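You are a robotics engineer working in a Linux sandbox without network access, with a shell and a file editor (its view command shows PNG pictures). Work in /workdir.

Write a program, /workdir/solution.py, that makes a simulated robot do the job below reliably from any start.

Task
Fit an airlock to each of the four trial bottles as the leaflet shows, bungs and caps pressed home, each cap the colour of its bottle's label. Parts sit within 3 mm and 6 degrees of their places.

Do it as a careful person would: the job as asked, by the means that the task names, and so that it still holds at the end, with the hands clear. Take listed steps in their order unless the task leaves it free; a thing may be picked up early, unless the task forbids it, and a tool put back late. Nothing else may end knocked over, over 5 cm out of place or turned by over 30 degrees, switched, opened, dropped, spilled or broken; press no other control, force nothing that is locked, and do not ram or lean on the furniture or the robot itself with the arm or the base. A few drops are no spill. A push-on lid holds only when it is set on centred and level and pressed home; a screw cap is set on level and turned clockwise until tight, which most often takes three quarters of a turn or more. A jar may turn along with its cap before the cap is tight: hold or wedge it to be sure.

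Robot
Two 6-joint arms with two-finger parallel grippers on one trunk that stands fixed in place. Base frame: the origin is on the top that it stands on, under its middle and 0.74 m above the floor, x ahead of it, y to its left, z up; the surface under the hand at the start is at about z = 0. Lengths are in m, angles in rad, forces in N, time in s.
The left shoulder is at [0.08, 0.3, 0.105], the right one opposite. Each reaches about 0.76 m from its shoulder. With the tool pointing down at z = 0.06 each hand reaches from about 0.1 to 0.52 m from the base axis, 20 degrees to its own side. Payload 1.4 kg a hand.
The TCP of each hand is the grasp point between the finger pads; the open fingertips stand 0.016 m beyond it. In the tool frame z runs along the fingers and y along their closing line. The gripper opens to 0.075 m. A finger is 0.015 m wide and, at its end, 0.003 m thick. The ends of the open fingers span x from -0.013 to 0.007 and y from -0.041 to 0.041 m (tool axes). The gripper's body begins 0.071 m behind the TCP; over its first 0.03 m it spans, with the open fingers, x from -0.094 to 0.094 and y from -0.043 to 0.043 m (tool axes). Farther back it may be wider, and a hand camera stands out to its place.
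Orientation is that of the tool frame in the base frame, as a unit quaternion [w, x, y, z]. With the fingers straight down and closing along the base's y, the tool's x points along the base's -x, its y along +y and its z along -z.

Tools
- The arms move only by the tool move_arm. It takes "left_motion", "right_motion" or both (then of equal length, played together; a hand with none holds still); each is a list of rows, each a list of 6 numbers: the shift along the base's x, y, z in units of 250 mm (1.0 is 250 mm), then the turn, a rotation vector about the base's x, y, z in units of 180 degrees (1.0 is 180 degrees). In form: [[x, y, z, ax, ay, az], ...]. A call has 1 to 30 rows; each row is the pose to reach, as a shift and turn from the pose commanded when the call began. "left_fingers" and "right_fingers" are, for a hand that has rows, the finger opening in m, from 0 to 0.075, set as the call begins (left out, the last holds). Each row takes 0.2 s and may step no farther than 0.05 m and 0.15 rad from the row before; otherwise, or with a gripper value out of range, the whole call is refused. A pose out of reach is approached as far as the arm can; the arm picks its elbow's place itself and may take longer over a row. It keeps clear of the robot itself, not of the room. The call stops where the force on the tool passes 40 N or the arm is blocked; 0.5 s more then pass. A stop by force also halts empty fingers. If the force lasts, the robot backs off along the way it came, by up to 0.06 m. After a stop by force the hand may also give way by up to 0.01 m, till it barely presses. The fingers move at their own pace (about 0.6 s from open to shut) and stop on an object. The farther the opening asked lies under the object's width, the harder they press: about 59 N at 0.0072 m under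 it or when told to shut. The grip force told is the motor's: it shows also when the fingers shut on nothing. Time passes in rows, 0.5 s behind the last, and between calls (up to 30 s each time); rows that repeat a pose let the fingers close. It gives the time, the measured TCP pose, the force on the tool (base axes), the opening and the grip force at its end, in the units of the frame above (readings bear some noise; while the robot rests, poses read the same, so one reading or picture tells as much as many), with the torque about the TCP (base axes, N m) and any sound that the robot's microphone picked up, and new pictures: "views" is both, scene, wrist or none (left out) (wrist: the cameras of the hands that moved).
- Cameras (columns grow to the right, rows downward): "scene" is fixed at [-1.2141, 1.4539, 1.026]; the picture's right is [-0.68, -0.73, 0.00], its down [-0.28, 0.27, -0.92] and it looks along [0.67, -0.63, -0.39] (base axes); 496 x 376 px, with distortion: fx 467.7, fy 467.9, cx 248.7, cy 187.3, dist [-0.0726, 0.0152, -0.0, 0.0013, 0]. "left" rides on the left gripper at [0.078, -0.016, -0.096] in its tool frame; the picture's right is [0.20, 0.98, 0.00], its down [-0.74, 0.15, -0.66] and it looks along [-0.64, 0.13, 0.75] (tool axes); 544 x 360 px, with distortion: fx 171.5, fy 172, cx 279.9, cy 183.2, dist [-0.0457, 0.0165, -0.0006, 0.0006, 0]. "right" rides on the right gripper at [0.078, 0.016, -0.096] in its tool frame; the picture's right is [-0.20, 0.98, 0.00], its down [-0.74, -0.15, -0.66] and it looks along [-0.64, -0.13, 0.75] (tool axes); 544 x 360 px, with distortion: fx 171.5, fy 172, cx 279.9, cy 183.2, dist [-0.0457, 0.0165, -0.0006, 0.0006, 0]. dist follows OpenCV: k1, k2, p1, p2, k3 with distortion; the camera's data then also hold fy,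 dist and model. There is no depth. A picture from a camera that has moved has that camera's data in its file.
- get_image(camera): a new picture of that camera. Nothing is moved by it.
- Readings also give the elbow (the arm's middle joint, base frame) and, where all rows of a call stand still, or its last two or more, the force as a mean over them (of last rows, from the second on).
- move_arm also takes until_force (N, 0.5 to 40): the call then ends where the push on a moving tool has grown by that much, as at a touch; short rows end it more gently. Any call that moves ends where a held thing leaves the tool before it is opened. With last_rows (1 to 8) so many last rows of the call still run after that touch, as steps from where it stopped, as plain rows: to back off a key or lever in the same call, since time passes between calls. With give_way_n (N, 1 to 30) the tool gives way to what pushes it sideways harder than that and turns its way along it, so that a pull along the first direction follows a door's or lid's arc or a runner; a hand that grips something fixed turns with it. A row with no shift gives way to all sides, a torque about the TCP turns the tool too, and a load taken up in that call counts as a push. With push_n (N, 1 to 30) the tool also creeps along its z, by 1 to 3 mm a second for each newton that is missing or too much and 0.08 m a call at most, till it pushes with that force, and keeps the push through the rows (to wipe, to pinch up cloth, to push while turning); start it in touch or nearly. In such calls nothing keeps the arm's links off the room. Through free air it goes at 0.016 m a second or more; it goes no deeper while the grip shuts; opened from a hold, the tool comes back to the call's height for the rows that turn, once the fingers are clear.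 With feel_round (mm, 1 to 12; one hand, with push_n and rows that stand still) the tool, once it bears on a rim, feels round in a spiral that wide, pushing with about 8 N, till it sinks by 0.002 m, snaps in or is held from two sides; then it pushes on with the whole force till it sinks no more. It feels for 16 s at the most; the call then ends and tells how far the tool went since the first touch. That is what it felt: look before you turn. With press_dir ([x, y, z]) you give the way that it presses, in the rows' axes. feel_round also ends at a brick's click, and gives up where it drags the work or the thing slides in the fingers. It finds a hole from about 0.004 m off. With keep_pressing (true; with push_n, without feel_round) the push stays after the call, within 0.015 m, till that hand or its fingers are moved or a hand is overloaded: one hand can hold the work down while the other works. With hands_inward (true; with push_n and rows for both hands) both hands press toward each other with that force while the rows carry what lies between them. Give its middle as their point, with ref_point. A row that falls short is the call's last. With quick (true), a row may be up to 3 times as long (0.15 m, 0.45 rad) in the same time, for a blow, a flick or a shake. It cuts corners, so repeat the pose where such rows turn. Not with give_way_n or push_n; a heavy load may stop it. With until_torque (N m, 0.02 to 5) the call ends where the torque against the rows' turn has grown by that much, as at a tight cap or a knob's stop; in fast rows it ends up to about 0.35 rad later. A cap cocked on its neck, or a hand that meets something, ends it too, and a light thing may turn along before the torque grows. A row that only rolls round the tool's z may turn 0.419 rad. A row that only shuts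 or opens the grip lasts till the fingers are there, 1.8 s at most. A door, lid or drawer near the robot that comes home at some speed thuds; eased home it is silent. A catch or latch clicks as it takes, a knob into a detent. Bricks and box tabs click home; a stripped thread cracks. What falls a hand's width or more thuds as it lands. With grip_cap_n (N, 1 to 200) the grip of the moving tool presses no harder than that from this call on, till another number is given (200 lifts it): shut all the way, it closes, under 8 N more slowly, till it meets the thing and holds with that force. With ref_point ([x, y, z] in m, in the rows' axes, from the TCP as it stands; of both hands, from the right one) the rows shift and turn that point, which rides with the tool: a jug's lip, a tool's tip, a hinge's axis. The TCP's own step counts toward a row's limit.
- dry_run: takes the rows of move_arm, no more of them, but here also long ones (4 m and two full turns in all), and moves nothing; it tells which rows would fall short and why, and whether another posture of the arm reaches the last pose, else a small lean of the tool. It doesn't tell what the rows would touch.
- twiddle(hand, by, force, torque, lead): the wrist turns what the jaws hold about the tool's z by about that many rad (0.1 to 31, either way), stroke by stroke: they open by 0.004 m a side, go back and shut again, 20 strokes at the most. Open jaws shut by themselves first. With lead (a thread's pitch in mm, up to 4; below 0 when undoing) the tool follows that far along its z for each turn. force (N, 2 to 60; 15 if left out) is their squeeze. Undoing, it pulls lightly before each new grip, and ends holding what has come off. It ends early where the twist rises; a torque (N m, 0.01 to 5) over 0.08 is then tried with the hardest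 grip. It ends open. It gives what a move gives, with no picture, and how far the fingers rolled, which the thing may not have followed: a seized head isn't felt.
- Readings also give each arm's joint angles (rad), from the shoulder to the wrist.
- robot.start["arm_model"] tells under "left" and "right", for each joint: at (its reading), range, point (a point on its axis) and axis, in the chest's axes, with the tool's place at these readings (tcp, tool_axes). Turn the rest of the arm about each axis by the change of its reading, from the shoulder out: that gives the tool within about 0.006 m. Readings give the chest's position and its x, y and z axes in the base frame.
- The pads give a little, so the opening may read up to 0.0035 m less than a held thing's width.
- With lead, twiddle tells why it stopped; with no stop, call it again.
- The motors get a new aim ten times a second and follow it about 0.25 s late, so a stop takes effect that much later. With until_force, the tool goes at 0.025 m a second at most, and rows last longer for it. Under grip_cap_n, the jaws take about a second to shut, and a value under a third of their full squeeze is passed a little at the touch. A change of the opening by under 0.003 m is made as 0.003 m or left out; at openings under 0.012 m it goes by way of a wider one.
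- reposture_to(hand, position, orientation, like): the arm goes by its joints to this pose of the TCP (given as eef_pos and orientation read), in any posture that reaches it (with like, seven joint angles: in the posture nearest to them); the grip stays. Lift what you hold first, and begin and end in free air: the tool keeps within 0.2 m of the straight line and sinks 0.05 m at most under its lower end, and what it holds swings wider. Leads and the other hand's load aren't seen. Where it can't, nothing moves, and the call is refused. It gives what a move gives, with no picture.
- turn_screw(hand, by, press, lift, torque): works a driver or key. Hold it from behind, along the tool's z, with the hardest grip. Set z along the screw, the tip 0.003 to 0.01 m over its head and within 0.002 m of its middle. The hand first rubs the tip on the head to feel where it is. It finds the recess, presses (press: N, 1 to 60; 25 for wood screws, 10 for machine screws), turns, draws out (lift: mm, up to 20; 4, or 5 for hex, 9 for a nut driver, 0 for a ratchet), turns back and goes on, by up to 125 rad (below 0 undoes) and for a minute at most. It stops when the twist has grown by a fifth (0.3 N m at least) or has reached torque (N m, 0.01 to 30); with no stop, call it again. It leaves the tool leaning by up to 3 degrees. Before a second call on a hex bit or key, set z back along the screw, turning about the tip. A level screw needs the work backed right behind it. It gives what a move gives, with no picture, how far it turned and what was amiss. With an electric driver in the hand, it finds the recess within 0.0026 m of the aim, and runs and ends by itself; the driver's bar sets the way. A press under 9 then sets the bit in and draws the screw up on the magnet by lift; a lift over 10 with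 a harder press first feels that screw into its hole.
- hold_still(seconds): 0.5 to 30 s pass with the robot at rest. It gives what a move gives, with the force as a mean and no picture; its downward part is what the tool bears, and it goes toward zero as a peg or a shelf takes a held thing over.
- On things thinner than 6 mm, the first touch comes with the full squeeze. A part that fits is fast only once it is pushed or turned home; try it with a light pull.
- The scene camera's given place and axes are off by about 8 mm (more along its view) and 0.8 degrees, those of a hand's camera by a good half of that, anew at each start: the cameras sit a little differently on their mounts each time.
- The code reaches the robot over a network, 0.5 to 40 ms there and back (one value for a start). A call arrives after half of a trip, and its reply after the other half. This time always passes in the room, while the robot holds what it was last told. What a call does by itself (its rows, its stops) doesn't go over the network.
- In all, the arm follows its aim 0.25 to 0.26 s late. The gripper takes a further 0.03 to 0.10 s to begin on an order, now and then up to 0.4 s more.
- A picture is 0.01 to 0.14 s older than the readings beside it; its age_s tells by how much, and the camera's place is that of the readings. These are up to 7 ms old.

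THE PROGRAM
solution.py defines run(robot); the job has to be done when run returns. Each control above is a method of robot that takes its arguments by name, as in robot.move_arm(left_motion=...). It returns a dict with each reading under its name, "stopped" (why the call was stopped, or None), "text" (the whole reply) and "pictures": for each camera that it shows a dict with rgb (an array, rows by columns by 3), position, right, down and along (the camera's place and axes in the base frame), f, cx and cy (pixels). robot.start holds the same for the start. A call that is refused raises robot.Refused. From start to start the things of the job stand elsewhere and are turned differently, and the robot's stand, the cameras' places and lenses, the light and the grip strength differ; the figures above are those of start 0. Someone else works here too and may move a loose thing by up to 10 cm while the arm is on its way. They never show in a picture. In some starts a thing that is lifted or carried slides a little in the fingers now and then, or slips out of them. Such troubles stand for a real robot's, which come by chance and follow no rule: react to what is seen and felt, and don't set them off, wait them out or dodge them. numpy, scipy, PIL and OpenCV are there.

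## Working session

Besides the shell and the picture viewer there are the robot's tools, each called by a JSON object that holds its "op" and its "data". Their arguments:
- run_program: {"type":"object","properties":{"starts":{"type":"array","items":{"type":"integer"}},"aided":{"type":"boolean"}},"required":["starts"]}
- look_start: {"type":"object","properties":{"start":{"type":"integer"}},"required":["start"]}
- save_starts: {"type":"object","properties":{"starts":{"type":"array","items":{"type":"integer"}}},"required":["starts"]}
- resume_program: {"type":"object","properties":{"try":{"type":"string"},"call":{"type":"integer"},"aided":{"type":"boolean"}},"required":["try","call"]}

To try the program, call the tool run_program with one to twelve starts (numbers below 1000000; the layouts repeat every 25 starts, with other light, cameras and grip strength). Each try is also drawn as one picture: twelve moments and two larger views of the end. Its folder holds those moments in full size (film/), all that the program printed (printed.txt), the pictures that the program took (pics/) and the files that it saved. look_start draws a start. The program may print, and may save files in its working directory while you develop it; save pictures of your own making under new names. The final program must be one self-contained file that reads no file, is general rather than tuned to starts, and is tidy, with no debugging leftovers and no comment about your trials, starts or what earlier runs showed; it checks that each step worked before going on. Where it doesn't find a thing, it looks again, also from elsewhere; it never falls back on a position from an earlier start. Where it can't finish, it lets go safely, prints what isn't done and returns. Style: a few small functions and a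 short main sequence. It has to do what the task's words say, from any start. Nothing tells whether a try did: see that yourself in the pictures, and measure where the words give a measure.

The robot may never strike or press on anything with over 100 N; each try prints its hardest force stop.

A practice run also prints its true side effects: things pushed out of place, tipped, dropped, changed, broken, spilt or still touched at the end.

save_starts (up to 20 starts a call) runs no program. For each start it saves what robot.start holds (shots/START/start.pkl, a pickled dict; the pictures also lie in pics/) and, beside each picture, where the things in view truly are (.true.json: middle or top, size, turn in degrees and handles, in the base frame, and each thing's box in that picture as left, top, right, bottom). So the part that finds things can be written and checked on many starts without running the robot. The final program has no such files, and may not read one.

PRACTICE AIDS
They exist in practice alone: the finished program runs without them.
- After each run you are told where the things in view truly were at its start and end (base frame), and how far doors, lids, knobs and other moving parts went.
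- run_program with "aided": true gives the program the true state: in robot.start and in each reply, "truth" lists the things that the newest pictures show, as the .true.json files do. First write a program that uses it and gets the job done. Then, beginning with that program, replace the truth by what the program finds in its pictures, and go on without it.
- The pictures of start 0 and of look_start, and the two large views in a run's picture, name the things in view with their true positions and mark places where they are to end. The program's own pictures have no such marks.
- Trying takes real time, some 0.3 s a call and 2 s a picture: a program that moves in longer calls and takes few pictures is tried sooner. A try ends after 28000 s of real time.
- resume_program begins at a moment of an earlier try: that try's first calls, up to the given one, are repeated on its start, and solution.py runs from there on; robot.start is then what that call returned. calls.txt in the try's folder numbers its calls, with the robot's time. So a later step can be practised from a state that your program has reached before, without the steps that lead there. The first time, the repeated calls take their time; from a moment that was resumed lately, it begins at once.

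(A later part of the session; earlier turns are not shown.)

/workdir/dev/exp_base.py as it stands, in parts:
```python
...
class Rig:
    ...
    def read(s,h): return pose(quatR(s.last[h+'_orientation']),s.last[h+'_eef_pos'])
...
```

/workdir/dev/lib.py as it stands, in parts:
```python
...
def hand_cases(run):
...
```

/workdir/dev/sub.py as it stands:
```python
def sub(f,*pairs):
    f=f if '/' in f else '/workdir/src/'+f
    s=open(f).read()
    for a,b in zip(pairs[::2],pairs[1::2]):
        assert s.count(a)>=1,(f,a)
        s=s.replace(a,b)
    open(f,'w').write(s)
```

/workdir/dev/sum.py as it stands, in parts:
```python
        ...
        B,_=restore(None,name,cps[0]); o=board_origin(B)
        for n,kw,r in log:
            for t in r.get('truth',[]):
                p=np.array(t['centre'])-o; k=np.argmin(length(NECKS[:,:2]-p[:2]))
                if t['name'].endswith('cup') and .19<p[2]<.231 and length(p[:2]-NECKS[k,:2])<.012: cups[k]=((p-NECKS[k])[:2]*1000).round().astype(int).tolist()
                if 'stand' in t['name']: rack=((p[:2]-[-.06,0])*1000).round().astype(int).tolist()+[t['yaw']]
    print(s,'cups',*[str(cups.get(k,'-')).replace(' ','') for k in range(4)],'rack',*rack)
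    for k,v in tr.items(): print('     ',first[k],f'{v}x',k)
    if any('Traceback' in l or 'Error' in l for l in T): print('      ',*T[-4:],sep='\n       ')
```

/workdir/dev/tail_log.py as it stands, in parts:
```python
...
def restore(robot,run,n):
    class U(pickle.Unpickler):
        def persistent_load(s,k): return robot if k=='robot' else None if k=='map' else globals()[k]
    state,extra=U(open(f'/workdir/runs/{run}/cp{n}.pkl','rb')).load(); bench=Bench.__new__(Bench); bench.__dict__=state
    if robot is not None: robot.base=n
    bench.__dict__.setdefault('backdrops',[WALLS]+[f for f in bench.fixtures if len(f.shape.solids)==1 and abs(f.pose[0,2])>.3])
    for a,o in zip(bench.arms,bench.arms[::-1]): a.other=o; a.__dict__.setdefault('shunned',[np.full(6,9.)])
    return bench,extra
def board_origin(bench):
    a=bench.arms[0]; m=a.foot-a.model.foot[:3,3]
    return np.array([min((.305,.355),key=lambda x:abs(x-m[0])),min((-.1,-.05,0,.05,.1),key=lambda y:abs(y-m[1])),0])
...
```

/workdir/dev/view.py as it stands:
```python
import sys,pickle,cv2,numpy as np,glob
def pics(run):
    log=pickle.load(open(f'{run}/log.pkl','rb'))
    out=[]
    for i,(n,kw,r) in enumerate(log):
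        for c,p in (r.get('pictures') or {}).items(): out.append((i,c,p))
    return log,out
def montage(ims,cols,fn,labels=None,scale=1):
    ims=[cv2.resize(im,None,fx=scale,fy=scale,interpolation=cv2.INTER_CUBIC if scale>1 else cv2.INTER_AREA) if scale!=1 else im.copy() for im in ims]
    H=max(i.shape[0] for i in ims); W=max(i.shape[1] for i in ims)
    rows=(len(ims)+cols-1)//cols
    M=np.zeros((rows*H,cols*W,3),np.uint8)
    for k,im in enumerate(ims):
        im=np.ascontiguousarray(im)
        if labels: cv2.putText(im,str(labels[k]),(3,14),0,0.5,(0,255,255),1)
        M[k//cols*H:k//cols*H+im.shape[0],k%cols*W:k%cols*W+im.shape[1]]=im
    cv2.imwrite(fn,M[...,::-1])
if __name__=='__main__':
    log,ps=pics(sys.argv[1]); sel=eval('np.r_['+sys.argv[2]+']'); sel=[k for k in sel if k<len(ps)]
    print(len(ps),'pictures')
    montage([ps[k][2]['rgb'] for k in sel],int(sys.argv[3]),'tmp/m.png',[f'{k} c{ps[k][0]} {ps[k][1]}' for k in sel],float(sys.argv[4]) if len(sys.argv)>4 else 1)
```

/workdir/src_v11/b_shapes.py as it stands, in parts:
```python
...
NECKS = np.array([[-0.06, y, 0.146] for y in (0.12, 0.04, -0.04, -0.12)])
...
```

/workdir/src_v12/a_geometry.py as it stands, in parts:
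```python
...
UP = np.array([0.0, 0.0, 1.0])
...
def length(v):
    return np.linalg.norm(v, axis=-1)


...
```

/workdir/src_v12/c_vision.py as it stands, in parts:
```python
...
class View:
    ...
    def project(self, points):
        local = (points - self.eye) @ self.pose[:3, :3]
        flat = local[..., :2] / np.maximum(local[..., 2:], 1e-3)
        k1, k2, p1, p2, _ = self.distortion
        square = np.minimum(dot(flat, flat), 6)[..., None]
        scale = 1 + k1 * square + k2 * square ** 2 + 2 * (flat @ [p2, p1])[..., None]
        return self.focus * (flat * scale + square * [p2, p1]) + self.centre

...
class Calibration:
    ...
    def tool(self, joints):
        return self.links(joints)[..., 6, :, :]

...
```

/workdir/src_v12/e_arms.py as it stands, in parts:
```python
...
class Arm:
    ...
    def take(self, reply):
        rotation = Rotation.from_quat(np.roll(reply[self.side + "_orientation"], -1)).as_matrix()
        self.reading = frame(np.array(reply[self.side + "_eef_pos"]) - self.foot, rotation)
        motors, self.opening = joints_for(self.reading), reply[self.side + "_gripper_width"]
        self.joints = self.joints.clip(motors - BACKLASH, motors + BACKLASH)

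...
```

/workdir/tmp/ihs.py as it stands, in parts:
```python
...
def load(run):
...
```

{"op": "run_program", "data": {"starts": [620,1120,1270,1320,1345,1395], "aided": true}}

```text
start 620: the program ran to its end; ended at 1448 s after 739 calls; force stops 0; side effects: none; picture: runs/071_start620/film.png
truly, at the start (base frame, m): airlock body middle [0.339, 0.388, 0.026], turned -8.0 degrees; inner cup middle [0.239, -0.237, 0.028], turned -39.0 degrees; airlock body middle [0.553, 0.373, 0.017], turned -58.0 degrees; inner cup middle [0.207, -0.096, 0.028], turned -153.0 degrees; airlock body middle [0.562, 0.335, 0.017], turned -54.0 degrees; inner cup middle [0.397, -0.194, 0.028], turned -6.0 degrees; airlock body middle [0.514, 0.456, 0.026], turned -60.0 degrees; inner cup middle [0.551, -0.264, 0.01], turned 93.0 degrees; bored bung middle [0.28, 0.335, 0.025], turned -168.0 degrees; red airlock cap middle [0.407, -0.292, 0.013], turned 137.0 degrees; bored bung middle [0.218, 0.434, 0.025], turned 42.0 degrees; yellow airlock cap middle [0.257, -0.29, 0.014], turned -1.0 degrees; bored bung middle [0.322, 0.464, 0.025], turned -168.0 degrees; green airlock cap middle [0.513, -0.172, 0.017], turned -150.0 degrees; bored bung middle [0.172, 0.361, 0.015], turned -96.0 degrees; blue airlock cap middle [0.188, -0.022, 0.014], turned -11.0 degrees
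truly, at the end (base frame, m): airlock body middle [0.299, 0.058, 0.181], turned 67.0 degrees; inner cup middle [0.3, 0.137, 0.197], turned 43.0 degrees; airlock body middle [0.3, 0.138, 0.181], turned -88.0 degrees; airlock body middle [0.302, 0.218, 0.181], turned 170.0 degrees; airlock body middle [0.297, -0.021, 0.181], turned 83.0 degrees; inner cup middle [0.303, 0.219, 0.197], turned 146.0 degrees; bored bung middle [0.3, 0.138, 0.146], turned -165.0 degrees; red airlock cap middle [0.302, 0.218, 0.224], turned -85.0 degrees; bored bung middle [0.299, 0.058, 0.146], turned -38.0 degrees; yellow airlock cap middle [0.3, 0.138, 0.224], turned 140.0 degrees; bored bung middle [0.297, -0.022, 0.146], turned -151.0 degrees; green airlock cap middle [0.299, 0.058, 0.224], turned -159.0 degrees; bored bung middle [0.302, 0.218, 0.146], turned -12.0 degrees; blue airlock cap middle [0.297, -0.021, 0.224], turned 45.0 degrees; yeast trial stand middle [0.299, 0.098, 0.078], turned -91.0 degrees; black work board middle [0.355, 0.1, 0.018], turned -90.0 degrees
calls 739 time 1448 cpu 136 fitted 16

start 1120: the program ran to its end; ended at 1445 s after 733 calls; force stops 0; side effects: none; picture: runs/071_start1120/film.png
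truly, at the start (base frame, m): airlock body middle [0.339, 0.388, 0.026], turned -8.0 degrees; inner cup middle [0.239, -0.237, 0.028], turned -39.0 degrees; airlock body middle [0.553, 0.373, 0.017], turned -58.0 degrees; inner cup middle [0.207, -0.096, 0.028], turned -153.0 degrees; airlock body middle [0.562, 0.335, 0.017], turned -54.0 degrees; inner cup middle [0.397, -0.194, 0.028], turned -6.0 degrees; airlock body middle [0.514, 0.456, 0.026], turned -60.0 degrees; inner cup middle [0.551, -0.264, 0.01], turned 93.0 degrees; bored bung middle [0.28, 0.335, 0.025], turned -168.0 degrees; red airlock cap middle [0.407, -0.292, 0.013], turned 137.0 degrees; bored bung middle [0.218, 0.434, 0.025], turned 42.0 degrees; yellow airlock cap middle [0.257, -0.29, 0.014], turned -1.0 degrees; bored bung middle [0.322, 0.464, 0.025], turned -168.0 degrees; green airlock cap middle [0.513, -0.172, 0.017], turned -150.0 degrees; bored bung middle [0.172, 0.361, 0.015], turned -96.0 degrees; blue airlock cap middle [0.188, -0.022, 0.014], turned -11.0 degrees
truly, at the end (base frame, m): airlock body middle [0.295, 0.06, 0.181], turned 72.0 degrees; airlock body middle [0.295, 0.14, 0.181], turned -113.0 degrees; airlock body middle [0.295, 0.22, 0.181], turned -159.0 degrees; airlock body middle [0.295, -0.02, 0.181], turned 86.0 degrees; inner cup middle [0.294, 0.219, 0.197], turned 143.0 degrees; bored bung middle [0.295, 0.14, 0.146], turned -171.0 degrees; red airlock cap middle [0.295, 0.22, 0.224], turned -76.0 degrees; bored bung middle [0.295, 0.06, 0.146], turned -127.0 degrees; yellow airlock cap middle [0.295, 0.14, 0.224], turned 146.0 degrees; bored bung middle [0.295, -0.02, 0.146], turned -146.0 degrees; green airlock cap middle [0.295, 0.06, 0.224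], turned -161.0 degrees; bored bung middle [0.295, 0.22, 0.146], turned 0.0 degrees; blue airlock cap middle [0.295, -0.02, 0.224], turned 9.0 degrees; yeast trial stand middle [0.295, 0.1, 0.078], turned -90.0 degrees; black work board middle [0.355, 0.1, 0.018], turned -90.0 degrees
calls 733 time 1445 cpu 130 fitted 16

start 1270: the program ran to its end; ended at 1345 s after 694 calls; force stops 0; side effects: none; picture: runs/071_start1270/film.png
truly, at the start (base frame, m): airlock body middle [0.339, 0.388, 0.026], turned -8.0 degrees; inner cup middle [0.239, -0.237, 0.028], turned -39.0 degrees; airlock body middle [0.553, 0.373, 0.017], turned -58.0 degrees; inner cup middle [0.207, -0.096, 0.028], turned -153.0 degrees; airlock body middle [0.562, 0.335, 0.017], turned -54.0 degrees; inner cup middle [0.397, -0.194, 0.028], turned -6.0 degrees; airlock body middle [0.514, 0.456, 0.026], turned -60.0 degrees; inner cup middle [0.551, -0.264, 0.01], turned 93.0 degrees; bored bung middle [0.28, 0.335, 0.025], turned -168.0 degrees; red airlock cap middle [0.407, -0.292, 0.013], turned 137.0 degrees; bored bung middle [0.218, 0.434, 0.025], turned 42.0 degrees; yellow airlock cap middle [0.257, -0.29, 0.014], turned -1.0 degrees; bored bung middle [0.322, 0.464, 0.025], turned -168.0 degrees; green airlock cap middle [0.513, -0.172, 0.017], turned -150.0 degrees; bored bung middle [0.172, 0.361, 0.015], turned -96.0 degrees; blue airlock cap middle [0.188, -0.022, 0.014], turned -11.0 degrees
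truly, at the end (base frame, m): airlock body middle [0.297, 0.06, 0.181], turned 67.0 degrees; airlock body middle [0.298, 0.14, 0.181], turned -114.0 degrees; inner cup middle [0.299, 0.141, 0.197], turned -138.0 degrees; airlock body middle [0.299, 0.22, 0.181], turned 132.0 degrees; airlock body middle [0.296, -0.019, 0.181], turned 81.0 degrees; inner cup middle [0.299, 0.22, 0.197], turned 146.0 degrees; bored bung middle [0.298, 0.14, 0.146], turned -162.0 degrees; red airlock cap middle [0.299, 0.22, 0.224], turned -75.0 degrees; bored bung middle [0.297, 0.06, 0.146], turned -128.0 degrees; yellow airlock cap middle [0.298, 0.14, 0.224], turned 147.0 degrees; bored bung middle [0.296, -0.02, 0.146], turned -146.0 degrees; green airlock cap middle [0.297, 0.06, 0.224], turned -171.0 degrees; bored bung middle [0.299, 0.22, 0.146], turned -5.0 degrees; blue airlock cap middle [0.296, -0.019, 0.224], turned -93.0 degrees; yeast trial stand middle [0.297, 0.1, 0.078], turned -91.0 degrees; black work board middle [0.355, 0.1, 0.018], turned -90.0 degrees
calls 694 time 1346 cpu 121 fitted 16

start 1320: the program ran to its end; ended at 1447 s after 716 calls; force stops 0; side effects: none; picture: runs/071_start1320/film.png
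truly, at the start (base frame, m): airlock body middle [0.339, 0.388, 0.026], turned -8.0 degrees; inner cup middle [0.239, -0.237, 0.028], turned -39.0 degrees; airlock body middle [0.553, 0.373, 0.017], turned -58.0 degrees; inner cup middle [0.207, -0.096, 0.028], turned -153.0 degrees; airlock body middle [0.562, 0.335, 0.017], turned -54.0 degrees; inner cup middle [0.397, -0.194, 0.028], turned -6.0 degrees; airlock body middle [0.514, 0.456, 0.026], turned -60.0 degrees; inner cup middle [0.551, -0.264, 0.01], turned 93.0 degrees; bored bung middle [0.28, 0.335, 0.025], turned -168.0 degrees; red airlock cap middle [0.407, -0.292, 0.013], turned 137.0 degrees; bored bung middle [0.218, 0.434, 0.025], turned 42.0 degrees; yellow airlock cap middle [0.257, -0.29, 0.014], turned -1.0 degrees; bored bung middle [0.322, 0.464, 0.025], turned -168.0 degrees; green airlock cap middle [0.513, -0.172, 0.017], turned -150.0 degrees; bored bung middle [0.172, 0.361, 0.015], turned -96.0 degrees; blue airlock cap middle [0.188, -0.022, 0.014], turned -11.0 degrees
truly, at the end (base frame, m): airlock body middle [0.296, 0.06, 0.181], turned 60.0 degrees; inner cup middle [0.294, -0.02, 0.197], turned 0.0 degrees; airlock body middle [0.295, 0.14, 0.181], turned -98.0 degrees; inner cup middle [0.295, 0.141, 0.197], turned -101.0 degrees; airlock body middle [0.295, 0.22, 0.181], turned -134.0 degrees; inner cup middle [0.295, 0.06, 0.197], turned 31.0 degrees; airlock body middle [0.296, -0.02, 0.181], turned 85.0 degrees; inner cup middle [0.294, 0.22, 0.197], turned 148.0 degrees; bored bung middle [0.295, 0.14, 0.146], turned -173.0 degrees; red airlock cap middle [0.295, 0.22, 0.224], turned -151.0 degrees; bored bung middle [0.295, 0.06, 0.146], turned -127.0 degrees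; yellow airlock cap middle [0.295, 0.14, 0.224], turned 151.0 degrees; bored bung middle [0.295, -0.02, 0.146], turned 135.0 degrees; green airlock cap middle [0.296, 0.06, 0.224], turned -166.0 degrees; bored bung middle [0.295, 0.22, 0.146], turned -6.0 degrees; blue airlock cap middle [0.296, -0.02, 0.224], turned -87.0 degrees
calls 716 time 1447 cpu 137 fitted 16

start 1345: the program ran to its end; ended at 1336 s after 656 calls; force stops 0; side effects: none; picture: runs/071_start1345/film.png
truly, at the start (base frame, m): airlock body middle [0.339, 0.388, 0.026], turned -8.0 degrees; inner cup middle [0.239, -0.237, 0.028], turned -39.0 degrees; airlock body middle [0.553, 0.373, 0.017], turned -58.0 degrees; inner cup middle [0.207, -0.096, 0.028], turned -153.0 degrees; airlock body middle [0.562, 0.335, 0.017], turned -54.0 degrees; inner cup middle [0.397, -0.194, 0.028], turned -6.0 degrees; airlock body middle [0.514, 0.456, 0.026], turned -60.0 degrees; inner cup middle [0.551, -0.264, 0.01], turned 93.0 degrees; bored bung middle [0.28, 0.335, 0.025], turned -168.0 degrees; red airlock cap middle [0.407, -0.292, 0.013], turned 137.0 degrees; bored bung middle [0.218, 0.434, 0.025], turned 42.0 degrees; yellow airlock cap middle [0.257, -0.29, 0.014], turned -1.0 degrees; bored bung middle [0.322, 0.464, 0.025], turned -168.0 degrees; green airlock cap middle [0.513, -0.172, 0.017], turned -150.0 degrees; bored bung middle [0.172, 0.361, 0.015], turned -96.0 degrees; blue airlock cap middle [0.188, -0.022, 0.014], turned -11.0 degrees
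truly, at the end (base frame, m): airlock body middle [0.295, 0.06, 0.181], turned 62.0 degrees; airlock body middle [0.295, 0.14, 0.181], turned -91.0 degrees; airlock body middle [0.295, 0.22, 0.181], turned 164.0 degrees; airlock body middle [0.295, -0.02, 0.181], turned 84.0 degrees; inner cup middle [0.295, 0.22, 0.197], turned 147.0 degrees; bored bung middle [0.295, 0.14, 0.146], turned -171.0 degrees; red airlock cap middle [0.295, 0.22, 0.224], turned -86.0 degrees; bored bung middle [0.295, 0.06, 0.146], turned -129.0 degrees; yellow airlock cap middle [0.295, 0.14, 0.224], turned 141.0 degrees; bored bung middle [0.295, -0.02, 0.146], turned -143.0 degrees; green airlock cap middle [0.295, 0.06, 0.224], turned -164.0 degrees; bored bung middle [0.295, 0.22, 0.146], turned 84.0 degrees; blue airlock cap middle [0.295, -0.02, 0.224], turned 76.0 degrees; yeast trial stand middle [0.295, 0.1, 0.078], turned -90.0 degrees; black work board middle [0.355, 0.1, 0.018], turned -90.0 degrees
calls 656 time 1336 cpu 121 fitted 16

start 1395: the program ran to its end; ended at 1490 s after 741 calls; force stops 0; side effects: none; picture: runs/071_start1395/film.png
truly, at the start (base frame, m): airlock body middle [0.339, 0.388, 0.026], turned -8.0 degrees; inner cup middle [0.239, -0.237, 0.028], turned -39.0 degrees; airlock body middle [0.553, 0.373, 0.017], turned -58.0 degrees; inner cup middle [0.207, -0.096, 0.028], turned -153.0 degrees; airlock body middle [0.562, 0.335, 0.017], turned -54.0 degrees; inner cup middle [0.397, -0.194, 0.028], turned -6.0 degrees; airlock body middle [0.514, 0.456, 0.026], turned -60.0 degrees; inner cup middle [0.551, -0.264, 0.01], turned 93.0 degrees; bored bung middle [0.28, 0.335, 0.025], turned -168.0 degrees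; red airlock cap middle [0.407, -0.292, 0.013], turned 137.0 degrees; bored bung middle [0.218, 0.434, 0.025], turned 42.0 degrees; yellow airlock cap middle [0.257, -0.29, 0.014], turned -1.0 degrees; bored bung middle [0.322, 0.464, 0.025], turned -168.0 degrees; green airlock cap middle [0.513, -0.172, 0.017], turned -150.0 degrees; bored bung middle [0.172, 0.361, 0.015], turned -96.0 degrees; blue airlock cap middle [0.188, -0.022, 0.014], turned -11.0 degrees
truly, at the end (base frame, m): airlock body middle [0.297, 0.06, 0.181], turned 64.0 degrees; airlock body middle [0.298, 0.14, 0.181], turned -109.0 degrees; airlock body middle [0.299, 0.22, 0.181], turned 166.0 degrees; airlock body middle [0.296, -0.02, 0.181], turned 82.0 degrees; inner cup middle [0.298, 0.221, 0.197], turned 145.0 degrees; bored bung middle [0.298, 0.14, 0.146], turned -170.0 degrees; red airlock cap middle [0.299, 0.22, 0.224], turned -65.0 degrees; bored bung middle [0.297, 0.06, 0.146], turned -36.0 degrees; yellow airlock cap middle [0.298, 0.14, 0.224], turned 150.0 degrees; bored bung middle [0.296, -0.02, 0.146], turned -147.0 degrees; green airlock cap middle [0.297, 0.06, 0.224], turned -175.0 degrees; bored bung middle [0.298, 0.22, 0.146], turned 119.0 degrees; blue airlock cap middle [0.296, -0.02, 0.224], turned -85.0 degrees; yeast trial stand middle [0.297, 0.1, 0.078], turned -91.0 degrees; black work board middle [0.355, 0.1, 0.018], turned -90.0 degrees
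calls 741 time 1490 cpu 134 fitted 16
```

```bash
cd /workdir && export PYTHONPATH=dev:$PYTHONPATH && python3 - <<'P'
from sub import sub
sub('/workdir/dev/sum.py',"""        for n,kw,r in log:
            for t in r.get('truth',[]):
                p=np.array(t['centre'])-o; k=np.argmin(length(NECKS[:,:2]-p[:2]))
""","""        NECKS=B.rack.necks.copy()
        for n,kw,r in log:
            for t in r.get('truth',[]):
                p=np.array(t['centre'])-o; k=np.argmin(length(NECKS[:,:2]-p[:2]))
                if t['name'].endswith('bung') and abs(p[2]-.146)<.001 and length(p[:2]-NECKS[k,:2])<.012: NECKS[k]=p
""","'rack',*rack)","'rack',*rack,'est',[l for l in T if 'labels' in l][0].split('rack')[-1])","    for k,v in tr.items()","    del log\n    for k,v in tr.items()")
P
ulimit -v 3000000; timeout 300 python3 dev/sum.py 071; for r in runs/071_*; do echo $r $(grep -c "slide False" $r/trace.txt) $(grep "  hand" $r/trace.txt | grep -o "err \[[^]]*\]" | tr -d 'er[]' | awk '{x+=$1;y+=$2;xx+=$1*$1;yy+=$2*$2;n++} END{printf "hand err mean %.1f %.1f rms %.1f %.1f n %d",x/n,y/n,sqrt(xx/n),sqrt(yy/n),n}'); done
```

```text
start1120 c729 fit 16 slidefail 1 regrip 0 detour 4 replan 1 looks 2 alone 0 cups [-1,-1] [0,0] [-2,-2] [0,-1] rack est  [0. 0. 0.]
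start1270 c691 fit 16 slidefail 0 regrip 0 detour 5 replan 0 looks 2 alone 0 cups [0,0] [1,1] [-1,0] [1,0] rack est  [ 2.3 -0.9 -0.6]
start1320 c713 fit 16 slidefail 2 regrip 1 detour 6 replan 1 looks 2 alone 0 cups [-1,0] [0,1] [0,0] [-1,0] rack est  [0. 0. 0.]
start1345 c653 fit 16 slidefail 0 regrip 0 detour 5 replan 1 looks 2 alone 0 cups [0,0] [0,-1] [0,-1] [0,0] rack est  [0. 0. 0.]
start1395 c738 fit 16 slidefail 0 regrip 1 detour 5 replan 0 looks 3 alone 0 cups [0,1] [-1,0] [0,0] [0,0] rack est  [ 2.3 -1.4 -0.5]
      c90 1x the bung is not where it was seen
start620 c735 fit 16 slidefail 5 regrip 0 detour 5 replan 0 looks 3 alone 0 cups [1,1] [0,-1] [-1,0] [-1,0] rack est  [ 4.6 -3.4 -1.1]
      c88 1x the bung is not where it was seen
runs/071_start1120 1 hand err mean -0.4 -0.0 rms 0.7 0.6 n 18
runs/071_start1270 0 hand err mean -0.1 -1.3 rms 0.5 1.4 n 16
runs/071_start1320 2 hand err mean -0.6 0.2 rms 0.8 0.6 n 18
runs/071_start1345 0 hand err mean -0.2 0.3 rms 0.5 0.6 n 16
runs/071_start1395 0 hand err mean -0.3 -1.8 rms 0.9 1.9 n 17
runs/071_start620 5 hand err mean -0.1 -1.9 rms 0.8 2.1 n 19
```

```bash
cd /workdir && grep -B3 -A1 "slide False" runs/071_start620/trace.txt | grep -v "view" | cut -c1-170; echo; grep "OFFSET\|FLICK\|mouth" runs/071_start1120/trace.txt | cut -c1-120; cat tmp/capmove.py
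```

```text
c579 t1130   grab w 40.1 g 30
c587 t1148   hand 2 1.33/1.33 [ 0.3  0.  -1.9  0.5] err [ 0.4 -1.7  0.5] tilt 1.5/2 true [ -57. -121.  243.]
c594 t1162   slide False
--
c677 t1328   grab w 40.1 g 28
c688 t1354   hand 2 1.52/1.51 [ 0.5  0.3 -0.4 -0.4] err [ 0.1 -1.9  1.7] tilt 2.1/2 true [-56. 120. 241.]
c695 t1368   slide False
c700 t1373   hand 2 1.23/1.23 [ 0.4 -0.1 -0.7  0.2] err [-0.5 -2.3  1.3] tilt 1.0/4 true [-54. 120. 238.]
c705 t1384   slide False
c711 t1394   slide False
c718 t1406   slide False
c729 t1423   slide True [0.8 1.1 2.6]/1 [ 1.1 -0.   2.2]/-1

c363 t724   mouth [-2.2 -0.4] 0.95
c363 t724   OFFSET [-2.2 -0.4] true [ -2.  -1. 197.]
c363 t724   FLICK left 1.00
c388 t772   mouth [-1. -1.] 0.97
c388 t772   OFFSET [-1. -1.] true [ -1.  -1. 197.]
c388 t772   FLICK left 1.00
c407 t806   mouth [-0.4 -0.2] 0.98
c407 t806   OFFSET [-0.4 -0.2] true [  0.  -1. 197.]
c453 t904   mouth [-1.8 -1.8] 0.56
c456 t912   mouth [-2.  -1.6] 0.74
c456 t912   OFFSET [-2.  -1.6] true [ -2.  -2. 197.]
c456 t912   FLICK left 1.00
c484 t954   mouth [-0.8 -0.6] 0.88
c484 t954   OFFSET [-0.8 -0.6] true [ -1.  -1. 197.]
c523 t1029   mouth [0.  1.2] 0.86
c523 t1029   OFFSET [0.  1.2] true [  1.   1. 197.]
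c523 t1029   FLICK left 1.00
c534 t1048   mouth [0.4 0.6] 0.56
c537 t1056   mouth [0.4 0.8] 0.91
c537 t1056   OFFSET [0.4 0.8] true [  1.   1. 197.]
c594 t1178   mouth [-0.4  0. ] 0.77
c594 t1178   OFFSET [-0.4  0. ] true [  0.   0. 197.]
import sys,re; sys.path.insert(0,'dev')
from lib import *
exec(open('dev/tail_log.py').read())
np.set_printoptions(precision=0)
ok=[];fin=[]
for run in sorted(r for p in sys.argv[1].split(',') for r in glob.glob(f'runs/{p}*')):
    name=os.path.basename(run); T=open(run+'/trace.txt').read().splitlines()
    F=[(int(l.split()[0][1:]),i) for i,l in enumerate(T) if 'FIT' in l]
    if len(F)<16 or name=='037_start320': continue
    log=pickle.load(open(run+'/log.pkl','rb')); B,_=restore(None,name,F[0][0]); o=board_origin(B)
    def cup(k,upto):
        for n in range(upto,0,-1):
            for t in log[n][2].get('truth') or []:
                p=np.array(t['centre'])-o
                if t['name'].endswith('cup') and .19<p[2]<.2 and length(p[:2]-NECKS[k,:2])<.012: return (p-NECKS[k])[:2]*1000,n
    for j in range(4):
        k=3-j; a,na=cup(k,F[11][0]); b,nb=cup(k,len(log)-1); seg=T[F[11+j][1]:F[12+j][1]]
        fails=sum('slide False' in l for l in seg); rg=sum('REGRIP' in l for l in seg); fin.append(length(b))
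        if fails or rg or length(a-b)>1.5: print(name,k,a,b,'fails',fails,'regrip',rg,'c',F[12+j][0],'' if nb>F[12+j][0]-5 else 'unseen')
        else: ok.append(b-a)
print(len(ok),np.round(np.std(ok,0),2).tolist(),np.unique(np.round(fin,1),return_counts=True)[1],np.unique(np.round(fin,1)).tolist())
```

```bash
cd /workdir && export PYTHONPATH=dev:$PYTHONPATH && cat tmp/bt.py; awk '/FIT blue/,/FIT green/' runs/071_start1120/trace.txt | grep -v "view" | cut -c1-170
```

```text
import sys; sys.path.insert(0,'dev')
from lib import *
exec(open('dev/tail_log.py').read())
run,a,b,kind=sys.argv[1],int(sys.argv[2]),int(sys.argv[3]),sys.argv[4]
log=pickle.load(open(f'runs/{run}/log.pkl','rb')); cps=sorted(int(f.split('cp')[-1][:-4]) for f in glob.glob(f'runs/{run}/cp*')); B,_=restore(None,run,cps[0]); o=board_origin(B)
side=sys.argv[5] if len(sys.argv)>5 else 'left'; arm=[x for x in B.arms if x.side==side][0]
for n in range(a,b+1):
    nm,kw,r=log[n]
    if 'left_eef_pos' not in r: continue
    arm.take(r); P=arm.tool[:3,3]
    T=sorted((t for t in r.get('truth') or [] if t['name'].endswith(kind)),key=lambda t:length(np.array(t['centre'])-o-P))[:1]
    print(n,nm[:4],kw.get(side+'_fingers',''),'tcp',P*1000,'w %.1f'%(arm.opening*1000),'F',np.round(r[side+'_wrist_force']),*[f"| {(np.array(t['centre'])-o)*1000} t{t['tilt']} y{t['yaw']}" for t in T],r.get('heard') or '',(r.get('stopped') or '')[:40])
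c622 t1226 FIT blue True
c622 t1226 plan right green [ 157.5 -272.2   16.5] tilt 0 pitch 40 merit 0.93 goal
c626 t1231   close True 0.85 err [ 0.9 -0.7 -0.5] tilt 0.0/0 true [ 158. -272.   17.]
c630 t1239   grab w 39.8 g 24
c638 t1258   hand 2 1.42/1.41 [-0.1 -0.  -2.1 -0.1] err [-1.  -0.6 -0.1] tilt 0.5/0 true [-59. -38. 243.]
c648 t1276   slide False
c655 t1284   hand 2 1.45/1.45 [-0.3 -0.1  1.1  1.4] err [-0.6 -0.5 -0.1] tilt 2.0/1 true [-60. -40. 241.]
c658 t1291   slide True [-0.1 -0.   2.1]/0 [0.1 0.2 1.3]/0
c660 t1295   press True snap 10:222/11 0:225/-0
c663 t1298 FIT green True
```

```bash
cd /workdir && export PYTHONPATH=dev:$PYTHONPATH && ulimit -v 3000000; python3 - <<'P'
import sys
from lib import *
exec(open('dev/tail_log.py').read())
run='071_start1120'; log=pickle.load(open(f'runs/{run}/log.pkl','rb')); B,_=restore(None,run,56); o=board_origin(B); arm=B.arms[1]
for n in range(638,664):
    nm,kw,r=log[n]; arm.take(r); s=f'{n} {nm[:3]} {len(kw.get("right_motion",[]))} tcp {arm.tool[:3,3]*1000} F {np.round(r["right_wrist_force"])}'
    for k in ('cap','body','cup'):
        for t in r.get('truth') or []:
            p=(np.array(t['centre'])-o-[-.06,-.04,0])*1000
            if t['name'].endswith(k) and length(p[:2])<15: s+=f" {k} {p.round().astype(int)} t{t['tilt']}"
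    print(s)
P
```

```text
Traceback (most recent call last):
  File "<stdin>", line 6, in <module>
  File "/workdir/src/e_arms.py", line 61, in take
    rotation = Rotation.from_quat(np.roll(reply[self.side + "_orientation"], -1)).as_matrix()
                                          ~~~~~^^^^^^^^^^^^^^^^^^^^^^^^^^^^
KeyError: 'right_orientation'
```

```bash
cd /workdir && export PYTHONPATH=dev:$PYTHONPATH && cat > tmp/stack.py <<'P'
import sys
from lib import *
exec(open('dev/tail_log.py').read())
run,a,b,k,side=sys.argv[1],*map(int,sys.argv[2:6]); log=pickle.load(open(f'runs/{run}/log.pkl','rb'))
B,_=restore(None,run,min(int(f.split('cp')[-1][:-4]) for f in glob.glob(f'runs/{run}/cp*'))); o=board_origin(B)+B.rack.necks[k]*[1,1,0]; arm=B.arms[side]
for n in range(a,b):
    nm,kw,r=log[n]; s=f'{n} {nm[:3]}'
    if nm=='move_arm': arm.take(r); s+=f' {len(kw.get(arm.side+"_motion",[]))} tcp {(arm.tool[:3,3]-B.rack.necks[k]*[1,1,0])*1000} F {np.round(r[arm.side+"_wrist_force"])}'
    for kind in ('cap','body','cup'):
        for t in r.get('truth') or []:
            p=(np.array(t['centre'])-o)*1000
            if t['name'].endswith(kind) and length(p[:2])<15: s+=f" {kind} {p.round().astype(int)} t{t['tilt']}"
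    print(s)
P
ulimit -v 3000000; python3 tmp/stack.py 071_start1120 638 664 2 1
```

```text
638 get cap [  1   2 243] t0 body [  0   0 181] t0 cup [ -1  -1 197] t0
639 mov 5 tcp [  1.   -2.5 246.4] F [1. 2. 1.] cap [  1   2 238] t0 body [  0   0 181] t0 cup [ -1  -1 197] t0
640 mov 5 tcp [ -0.1  -3.7 246.8] F [1. 1. 0.] cap [  0   0 239] t1 body [  0   0 181] t0 cup [ -1  -1 197] t0
641 mov 5 tcp [  0.7  -4.5 246.4] F [1. 0. 1.] cap [  1  -1 238] t1 body [  0   0 181] t0 cup [ -1  -1 197] t0
642 mov 5 tcp [  0.4  -4.2 246.3] F [0. 1. 1.] cap [  1  -1 238] t1 body [  0   0 181] t0 cup [ -1  -1 197] t0
643 mov 5 tcp [  0.7  -3.5 248.9] F [1. 0. 1.] cap [  2   0 241] t1 body [  0   0 181] t0 cup [ -1  -1 197] t0
644 mov 5 tcp [ -0.5  -2.3 244.8] F [1. 1. 0.] cap [  0   1 237] t1 body [  0   0 181] t0 cup [ -1  -1 197] t0
645 mov 5 tcp [ -1.1  -2.4 246.5] F [0. 1. 1.] cap [  0   1 239] t1 body [  0   0 181] t0 cup [ -1  -1 197] t0
646 mov 5 tcp [ -0.3  -3.3 246.4] F [2. 3. 2.] cap [  0   1 238] t1 body [  0   0 181] t0 cup [ -1  -1 197] t0
647 mov 10 tcp [  1.7  -0.8 243. ] F [0. 0. 3.] cap [  1   3 235] t2 body [  0   0 181] t0 cup [ -2  -2 197] t0
648 mov 7 tcp [ -0.3  -3.1 257.4] F [-1. -1. -2.] cap [  0   1 250] t1 body [  0   0 181] t0 cup [ -2  -2 197] t0
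649 mov 4 tcp [-30.7   7.1 286.9] F [ 0. -0.  0.] body [  0   0 181] t0 cup [ -2  -2 197] t0
650 mov 3 tcp [ -0.2  -0.7 261. ] F [-0. -1. -2.] cap [  0   4 254] t1 body [  0   0 181] t0 cup [ -2  -2 197] t0
651 mov 5 tcp [ -0.2  -4.  249. ] F [1. 1. 1.] cap [  0   0 241] t1 body [  0   0 181] t0 cup [ -2  -2 197] t0
652 mov 0 tcp [ -0.2  -4.1 249. ] F [1. 1. 1.] cap [  0   0 241] t1 body [  0   0 181] t0 cup [ -2  -2 197] t0
653 mov 0 tcp [ -0.2  -4.2 248.9] F [1. 1. 0.] cap [  0   0 241] t1 body [  0   0 181] t0 cup [ -2  -2 197] t0
654 get cap [  0   0 241] t1 body [  0   0 181] t0 cup [ -2  -2 197] t0
655 get cap [  0   0 241] t1 body [  0   0 181] t0 cup [ -2  -2 197] t0
656 mov 5 tcp [  0.3  -3.4 247. ] F [1. 0. 1.] cap [  0   1 239] t1 body [  0   0 181] t0 cup [ -2  -2 197] t0
657 mov 10 tcp [  0.4  -3.4 234.3] F [0. 0. 0.] cap [  0   0 226] t1 body [  0   0 181] t0 cup [ -2  -2 197] t0
658 mov 2 tcp [  0.6  -3.2 233.5] F [1. 0. 0.] cap [  0   0 225] t1 body [  0   0 181] t0 cup [ -2  -2 197] t0
659 mov 7 tcp [ -0.   -4.9 229.6] F [ 0. -0. 11.] cap [  0  -1 224] t1 body [  0   0 181] t1 cup [ -2  -2 197] t1
660 mov 7 tcp [ -0.4  -3.9 232.2] F [-1. -1. -0.] cap [  0  -1 224] t1 body [  0   0 181] t1 cup [ -2  -2 197] t1
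661 mov 2 tcp [ -0.3  -3.9 232.3] F [ 0. -0.  0.] cap [  0   0 224] t0 body [  0   0 181] t0 cup [ -2  -2 197] t0
662 mov 3 tcp [ -0.1  -4.4 248.7] F [-0.  0.  0.] cap [  0   0 224] t0 body [  0   0 181] t0 cup [ -2  -2 197] t0
663 mov 3 tcp [ -1.1  -7.  263.5] F [-0. -2. -2.] cap [  0   0 224] t0 body [  0   0 181] t0 cup [ -2  -2 197] t0
```

```bash
cd /workdir && export PYTHONPATH=dev:$PYTHONPATH && cat > tmp/capmove2.py <<'P'
import sys,re,gc
from lib import *
np.set_printoptions(precision=0)
ok=[];bad=[];fin=[]
for run in sorted(r for p in sys.argv[1].split(',') for r in glob.glob(f'runs/{p}*')):
    name=os.path.basename(run); T=open(run+'/trace.txt').read().splitlines()
    F=[(int(l.split()[0][1:]),i) for i,l in enumerate(T) if 'FIT' in l]
    if len(F)<16 or name=='037_start320': continue
    log=[r.get('truth') or [] for _,_,r in pickle.load(open(run+'/log.pkl','rb'))]
    bungs={round(t['centre'][1]/.02+.25):np.array(t['centre']) for ts in log[:F[11][0]] for t in ts if t['name'].endswith('bung') and abs(t['centre'][2]-.146)<.0006}
    N=sorted(bungs.values(),key=lambda p:p[1])
    if len(N)!=4: print(name,'?',len(N)); continue
    def cup(k,upto):
        for n in range(upto,0,-1):
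            for t in log[n]:
                p=np.array(t['centre'])
                if t['name'].endswith('cup') and .19<p[2]<.2 and length(p[:2]-N[k][:2])<.012: return (p-N[k])[:2]*1000,n
    for j in range(4):
        a,na=cup(j,F[11][0]); b,nb=cup(j,len(log)-1); seg=T[F[11+j][1]:F[12+j][1]]
        fails=sum('slide False' in l for l in seg); rg=sum('REGRIP' in l for l in seg); fin.append(length(b))
        (bad if fails or rg else ok).append(b-a)
        if fails or rg or length(a-b)>1.5: print(name[:3],name[9:],j,a,b,'f',fails,'r',rg,'' if nb>F[12+j][0]-5 else 'unseen',end=' | ')
print(); print(len(ok),np.round(np.std(ok,0),2).tolist(),len(bad),np.round(np.std(bad,0),2).tolist(),np.unique(np.round(fin,1),return_counts=True)[1],np.unique(np.round(fin,1)).tolist())
P
ulimit -v 3000000; timeout 400 python3 tmp/capmove2.py 036,037,038,044,071
```

```text
036 120 1 [1. 0.] [1. 0.] f 8 r 0  | 036 121 1 [0. 0.] [2. 0.] f 3 r 0  | 037 307 3 [ 0. -1.] [ 0. -2.] f 5 r 0  | 037 311 1 [0. 0.] [0. 0.] f 1 r 0  | 037 313 1 [0. 0.] [0. 0.] f 1 r 0  | 037 314 2 [-1. -1.] [0. 0.] f 1 r 0  | 037 314 3 [0. 0.] [-2. -3.] f 0 r 0  | 038 301 2 [1. 0.] [ 0. -3.] f 1 r 0  | 038 306 3 [0. 0.] [-1.  1.] f 1 r 0  | 038 308 0 [0. 0.] [0. 0.] f 1 r 0  | 038 312 2 [1. 1.] [1. 1.] f 1 r 0  | 044 415 1 [0. 1.] [-1.  1.] f 2 r 0  | 044 417 2 [ 1. -2.] [-1. -1.] f 0 r 0  | 044 420 3 [0. 0.] [0. 1.] f 4 r 0  | 071 1120 1 [-1. -1.] [-2. -2.] f 1 r 0  | 071 1320 2 [0. 1.] [0. 1.] f 1 r 0  | 071 1320 3 [-1.  0.] [-1.  0.] f 1 r 0  | 071 620 0 [-1. -1.] [-1. -1.] f 1 r 0  | 071 620 3 [-1.  0.] [1. 1.] f 4 r 0  | 
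195 [0.47, 0.51] 17 [0.87, 0.94] [68 93 39  4  4  1  1  2] [0.0, 1.0, 1.4, 2.0, 2.2, 2.8, 3.0, 3.6]
```

```bash
cd /workdir && export PYTHONPATH=dev:$PYTHONPATH && cat > tmp/side.py <<'P'
import sys
from lib import *
ims=[];labs=[]
for run in sys.argv[1].split(','):
    H=[h for h in hand_cases('runs/'+run) if h['kind']=='cap']
    for h in H[1:3]:
        for v in h['views']:
            bodies=[p for k,p in h['fitted'] if k=='body']; b=min(bodies,key=lambda p:length(p[:3,3]-(h['tool']@h['new'])[:3,3]))
            x,y=v.project((b[:3,3]+0.02*UP)[None])[0].astype(int); im=np.pad(v.rgb,[(200,200),(200,200),(0,0)])[y+140:y+260,x+140:x+260]
            ims.append(cv2.resize(im,None,fx=2.6,fy=2.6,interpolation=cv2.INTER_CUBIC)); labs.append(f"{run[9:]} c{h['n']} {length(v.eye-b[:3,3])*1000:.0f}")
montage(ims,4,'tmp/m.png',labs,1)
P
ulimit -v 3000000; python3 tmp/side.py 071_start1120,044_start415,044_start403
```

```text
(no output)
```

View /workdir/tmp/m.png

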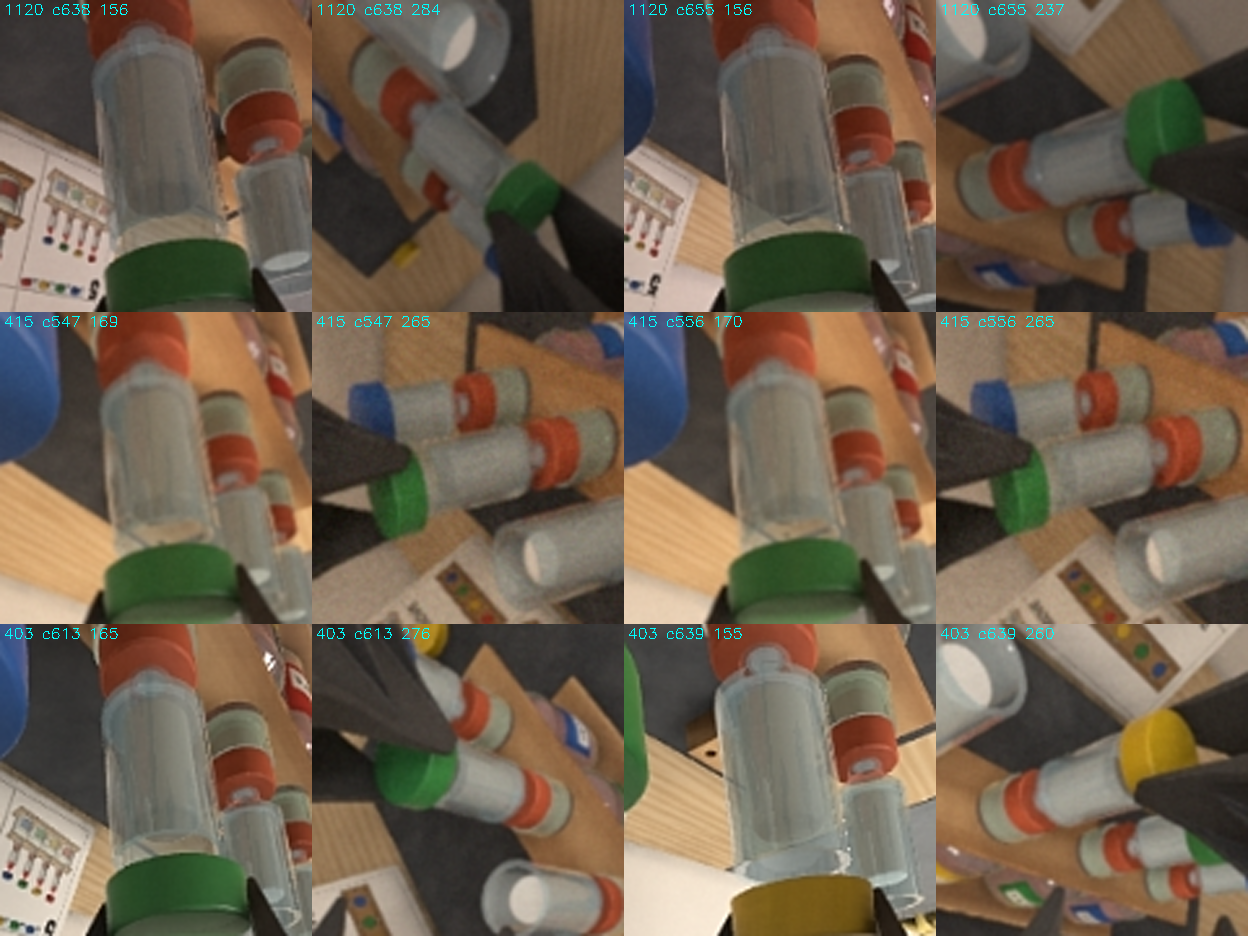

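```bash
cd /workdir && export PYTHONPATH=dev:$PYTHONPATH && sed -n 1,66p src/d_parts.py && sed -n '/^def cup_in_mouth/,/^def read_labels/p' src/d_parts.py
```

```text
# ---------------------------------------------------------------------------- the parts


class Kind:
    """A kind of part, with z up as it is fitted and lengths in mm.

    sections: bottom, top and their radii. grips: heights down to which the fingers reach, with the radii there;
    the low ones will do to move the part about, but not to fit it.
    seat: height of its middle over the neck as it is let go. entry: how far it goes in to get there.
    slack: how much of that may be left to pressing. hop: how far aside to try next if it does not go in.
    squeeze and push: the forces, in N, to hold it and to bring it home.
    """

    def __init__(self, name, sections, grips, low_grips, seat, entry, slack, hop, squeeze, push):
        sections = np.array(sections) / 1000
        self.grips, self.low = np.array(grips + low_grips) / 1000, slice(len(grips), None)
        self.seat, self.entry, self.slack, self.hop = np.array([seat, entry, slack, hop]) / 1000
        self.squeeze, self.push = squeeze, push
        self.name, self.shape = name, sum((cone(*s) for s in sections[1:]), cone(*sections[0]))
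        rims = np.c_[sections[:, :2].ravel(), sections[:, 2:].ravel()]
        self.half_length, self.radius = rims.max(0)
        heights = np.linspace(-1, 1, int(self.half_length / 0.003) + 2) * (self.half_length - 0.002)
        radii = np.interp(heights, *rims.T)
        self.weight_height, self.bulk_height = (np.average(heights, weights=radii ** power) for power in (1, 3))
        self.balls = np.c_[np.outer(heights, UP), radii]
        self.balls[:, 3] = np.minimum(radii, self.half_length - np.abs(heights) + 0.006)
        self.skin = np.array([[r * np.cos(t), r * np.sin(t), h] for h, r in [*rims, *zip(heights, radii)]
                              for t in np.linspace(0, 2 * np.pi, 20, endpoint=False)])
        self.outlines = np.array([self.outline_from(angle) for angle in np.radians(np.arange(5, 180, 10))])

    def bulk(self, poses):
        """The middle of the part's thick end, which is what stands out in a picture."""
        return poses[..., :3, 3] + self.bulk_height * poses[..., :3, 2]

    def outline_from(self, angle, count=48):
        """Evenly spread points and normals of the outline, for an eye that far from z toward x."""
        eye, thing = 0.25 * np.array([np.sin(angle), 0, np.cos(angle)]), Thing(self.shape, np.eye(4))
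        points, _, outward = thing.contour(eye)
        outer = ~Scene([thing]).hides(eye, eye + 2 * (points + 0.0015 * outward - eye))
        points, outward = points[outer], outward[outer]
        rays, chosen = unit(points - eye), [0]
        while len(chosen) < count:
            chosen.append(np.argmin((rays @ rays[chosen].T).max(1)))
        return points[chosen], outward[chosen]


BUNG = Kind("bung", [(-15.5, 0, 11.2, 14), (0, 15.5, 16.3, 16.3)],
            grips=[(6, 16.3)], low_grips=[(-8, 16.3)], seat=0, entry=15.5, slack=7, hop=3, squeeze=20, push=25)
BODY = Kind("body", [(-46, -20, 4, 4), (-20, -15, 7, 7), (-15, -5, 7, 17), (-5, 46, 17, 17)],
            grips=[(2, 17), (18, 17), (35, 17)], low_grips=[(-40, 6)],    # on the stem or on its collar
            seat=35.3, entry=26, slack=22, hop=3, squeeze=30, push=10)
CUP = Kind("cup", [(-19, 19, 11, 11)],
           grips=[(12, 11)], low_grips=[(0, 11), (-12, 11)], seat=71, entry=31, slack=4, hop=3, squeeze=12, push=0)
CAP = Kind("cap", [(-7.5, 7.5, 20.3, 20.3)],
           grips=[(-5, 20.3)], low_grips=[], seat=78, entry=11, slack=7, hop=1.7, squeeze=28, push=25)
MOUTH_HEIGHT = NECK_HEIGHT + BODY.seat + BODY.half_length    # of a fitted body
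CUP_DEPTH = 0.011                                           # of a fitted cup's top under that mouth
CAP_COLOURS = ("red", "yellow", "green", "blue")
ALL_PARTS = [(BUNG, "bung"), (BODY, "body"), (CUP, "cup")] * 4 + [(CAP, colour) for colour in CAP_COLOURS]


class Part(Thing):
    def __init__(self, kind, pose, colour):
        super().__init__(kind.shape, pose, colour)
        self.kind, self.sure = kind, True

def cup_in_mouth(view, mouth):
    """How far off the axis the bright top of a cup shows through the mouth of its body, and how clearly."""
    spokes, offset = turn(np.radians(np.arange(0, 360, 6))[:, None] * UP)[:, 0], np.zeros(3)
    top = mouth - CUP_DEPTH * UP
    for reach in (0.004, 0.001):
        rim = top + offset + 0.01 * spokes
        crossing = rim + (view.eye - rim) * CUP_DEPTH / (view.eye - top)[2]
        seen = (length(crossing - mouth) < 0.0125) & view.shows(view.project(rim))
        offsets = offset + np.mgrid[-reach:reach:0.0002, -reach:reach:0.0002, 0:1].reshape(3, -1).T
        inner, outer = (pick_pixels(view.image, view.project(top + offsets[:, None] + radius * spokes)).mean(-1)
                        for radius in (0.0091, 0.0105))
        scores = np.tanh((inner - outer) / 30) @ seen / max(seen.sum(), 15)
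        scores *= length(offsets) < 0.004
        offset = offsets[scores.argmax()]
    return offset, scores.max()


def read_labels(necks, views, scene):
```

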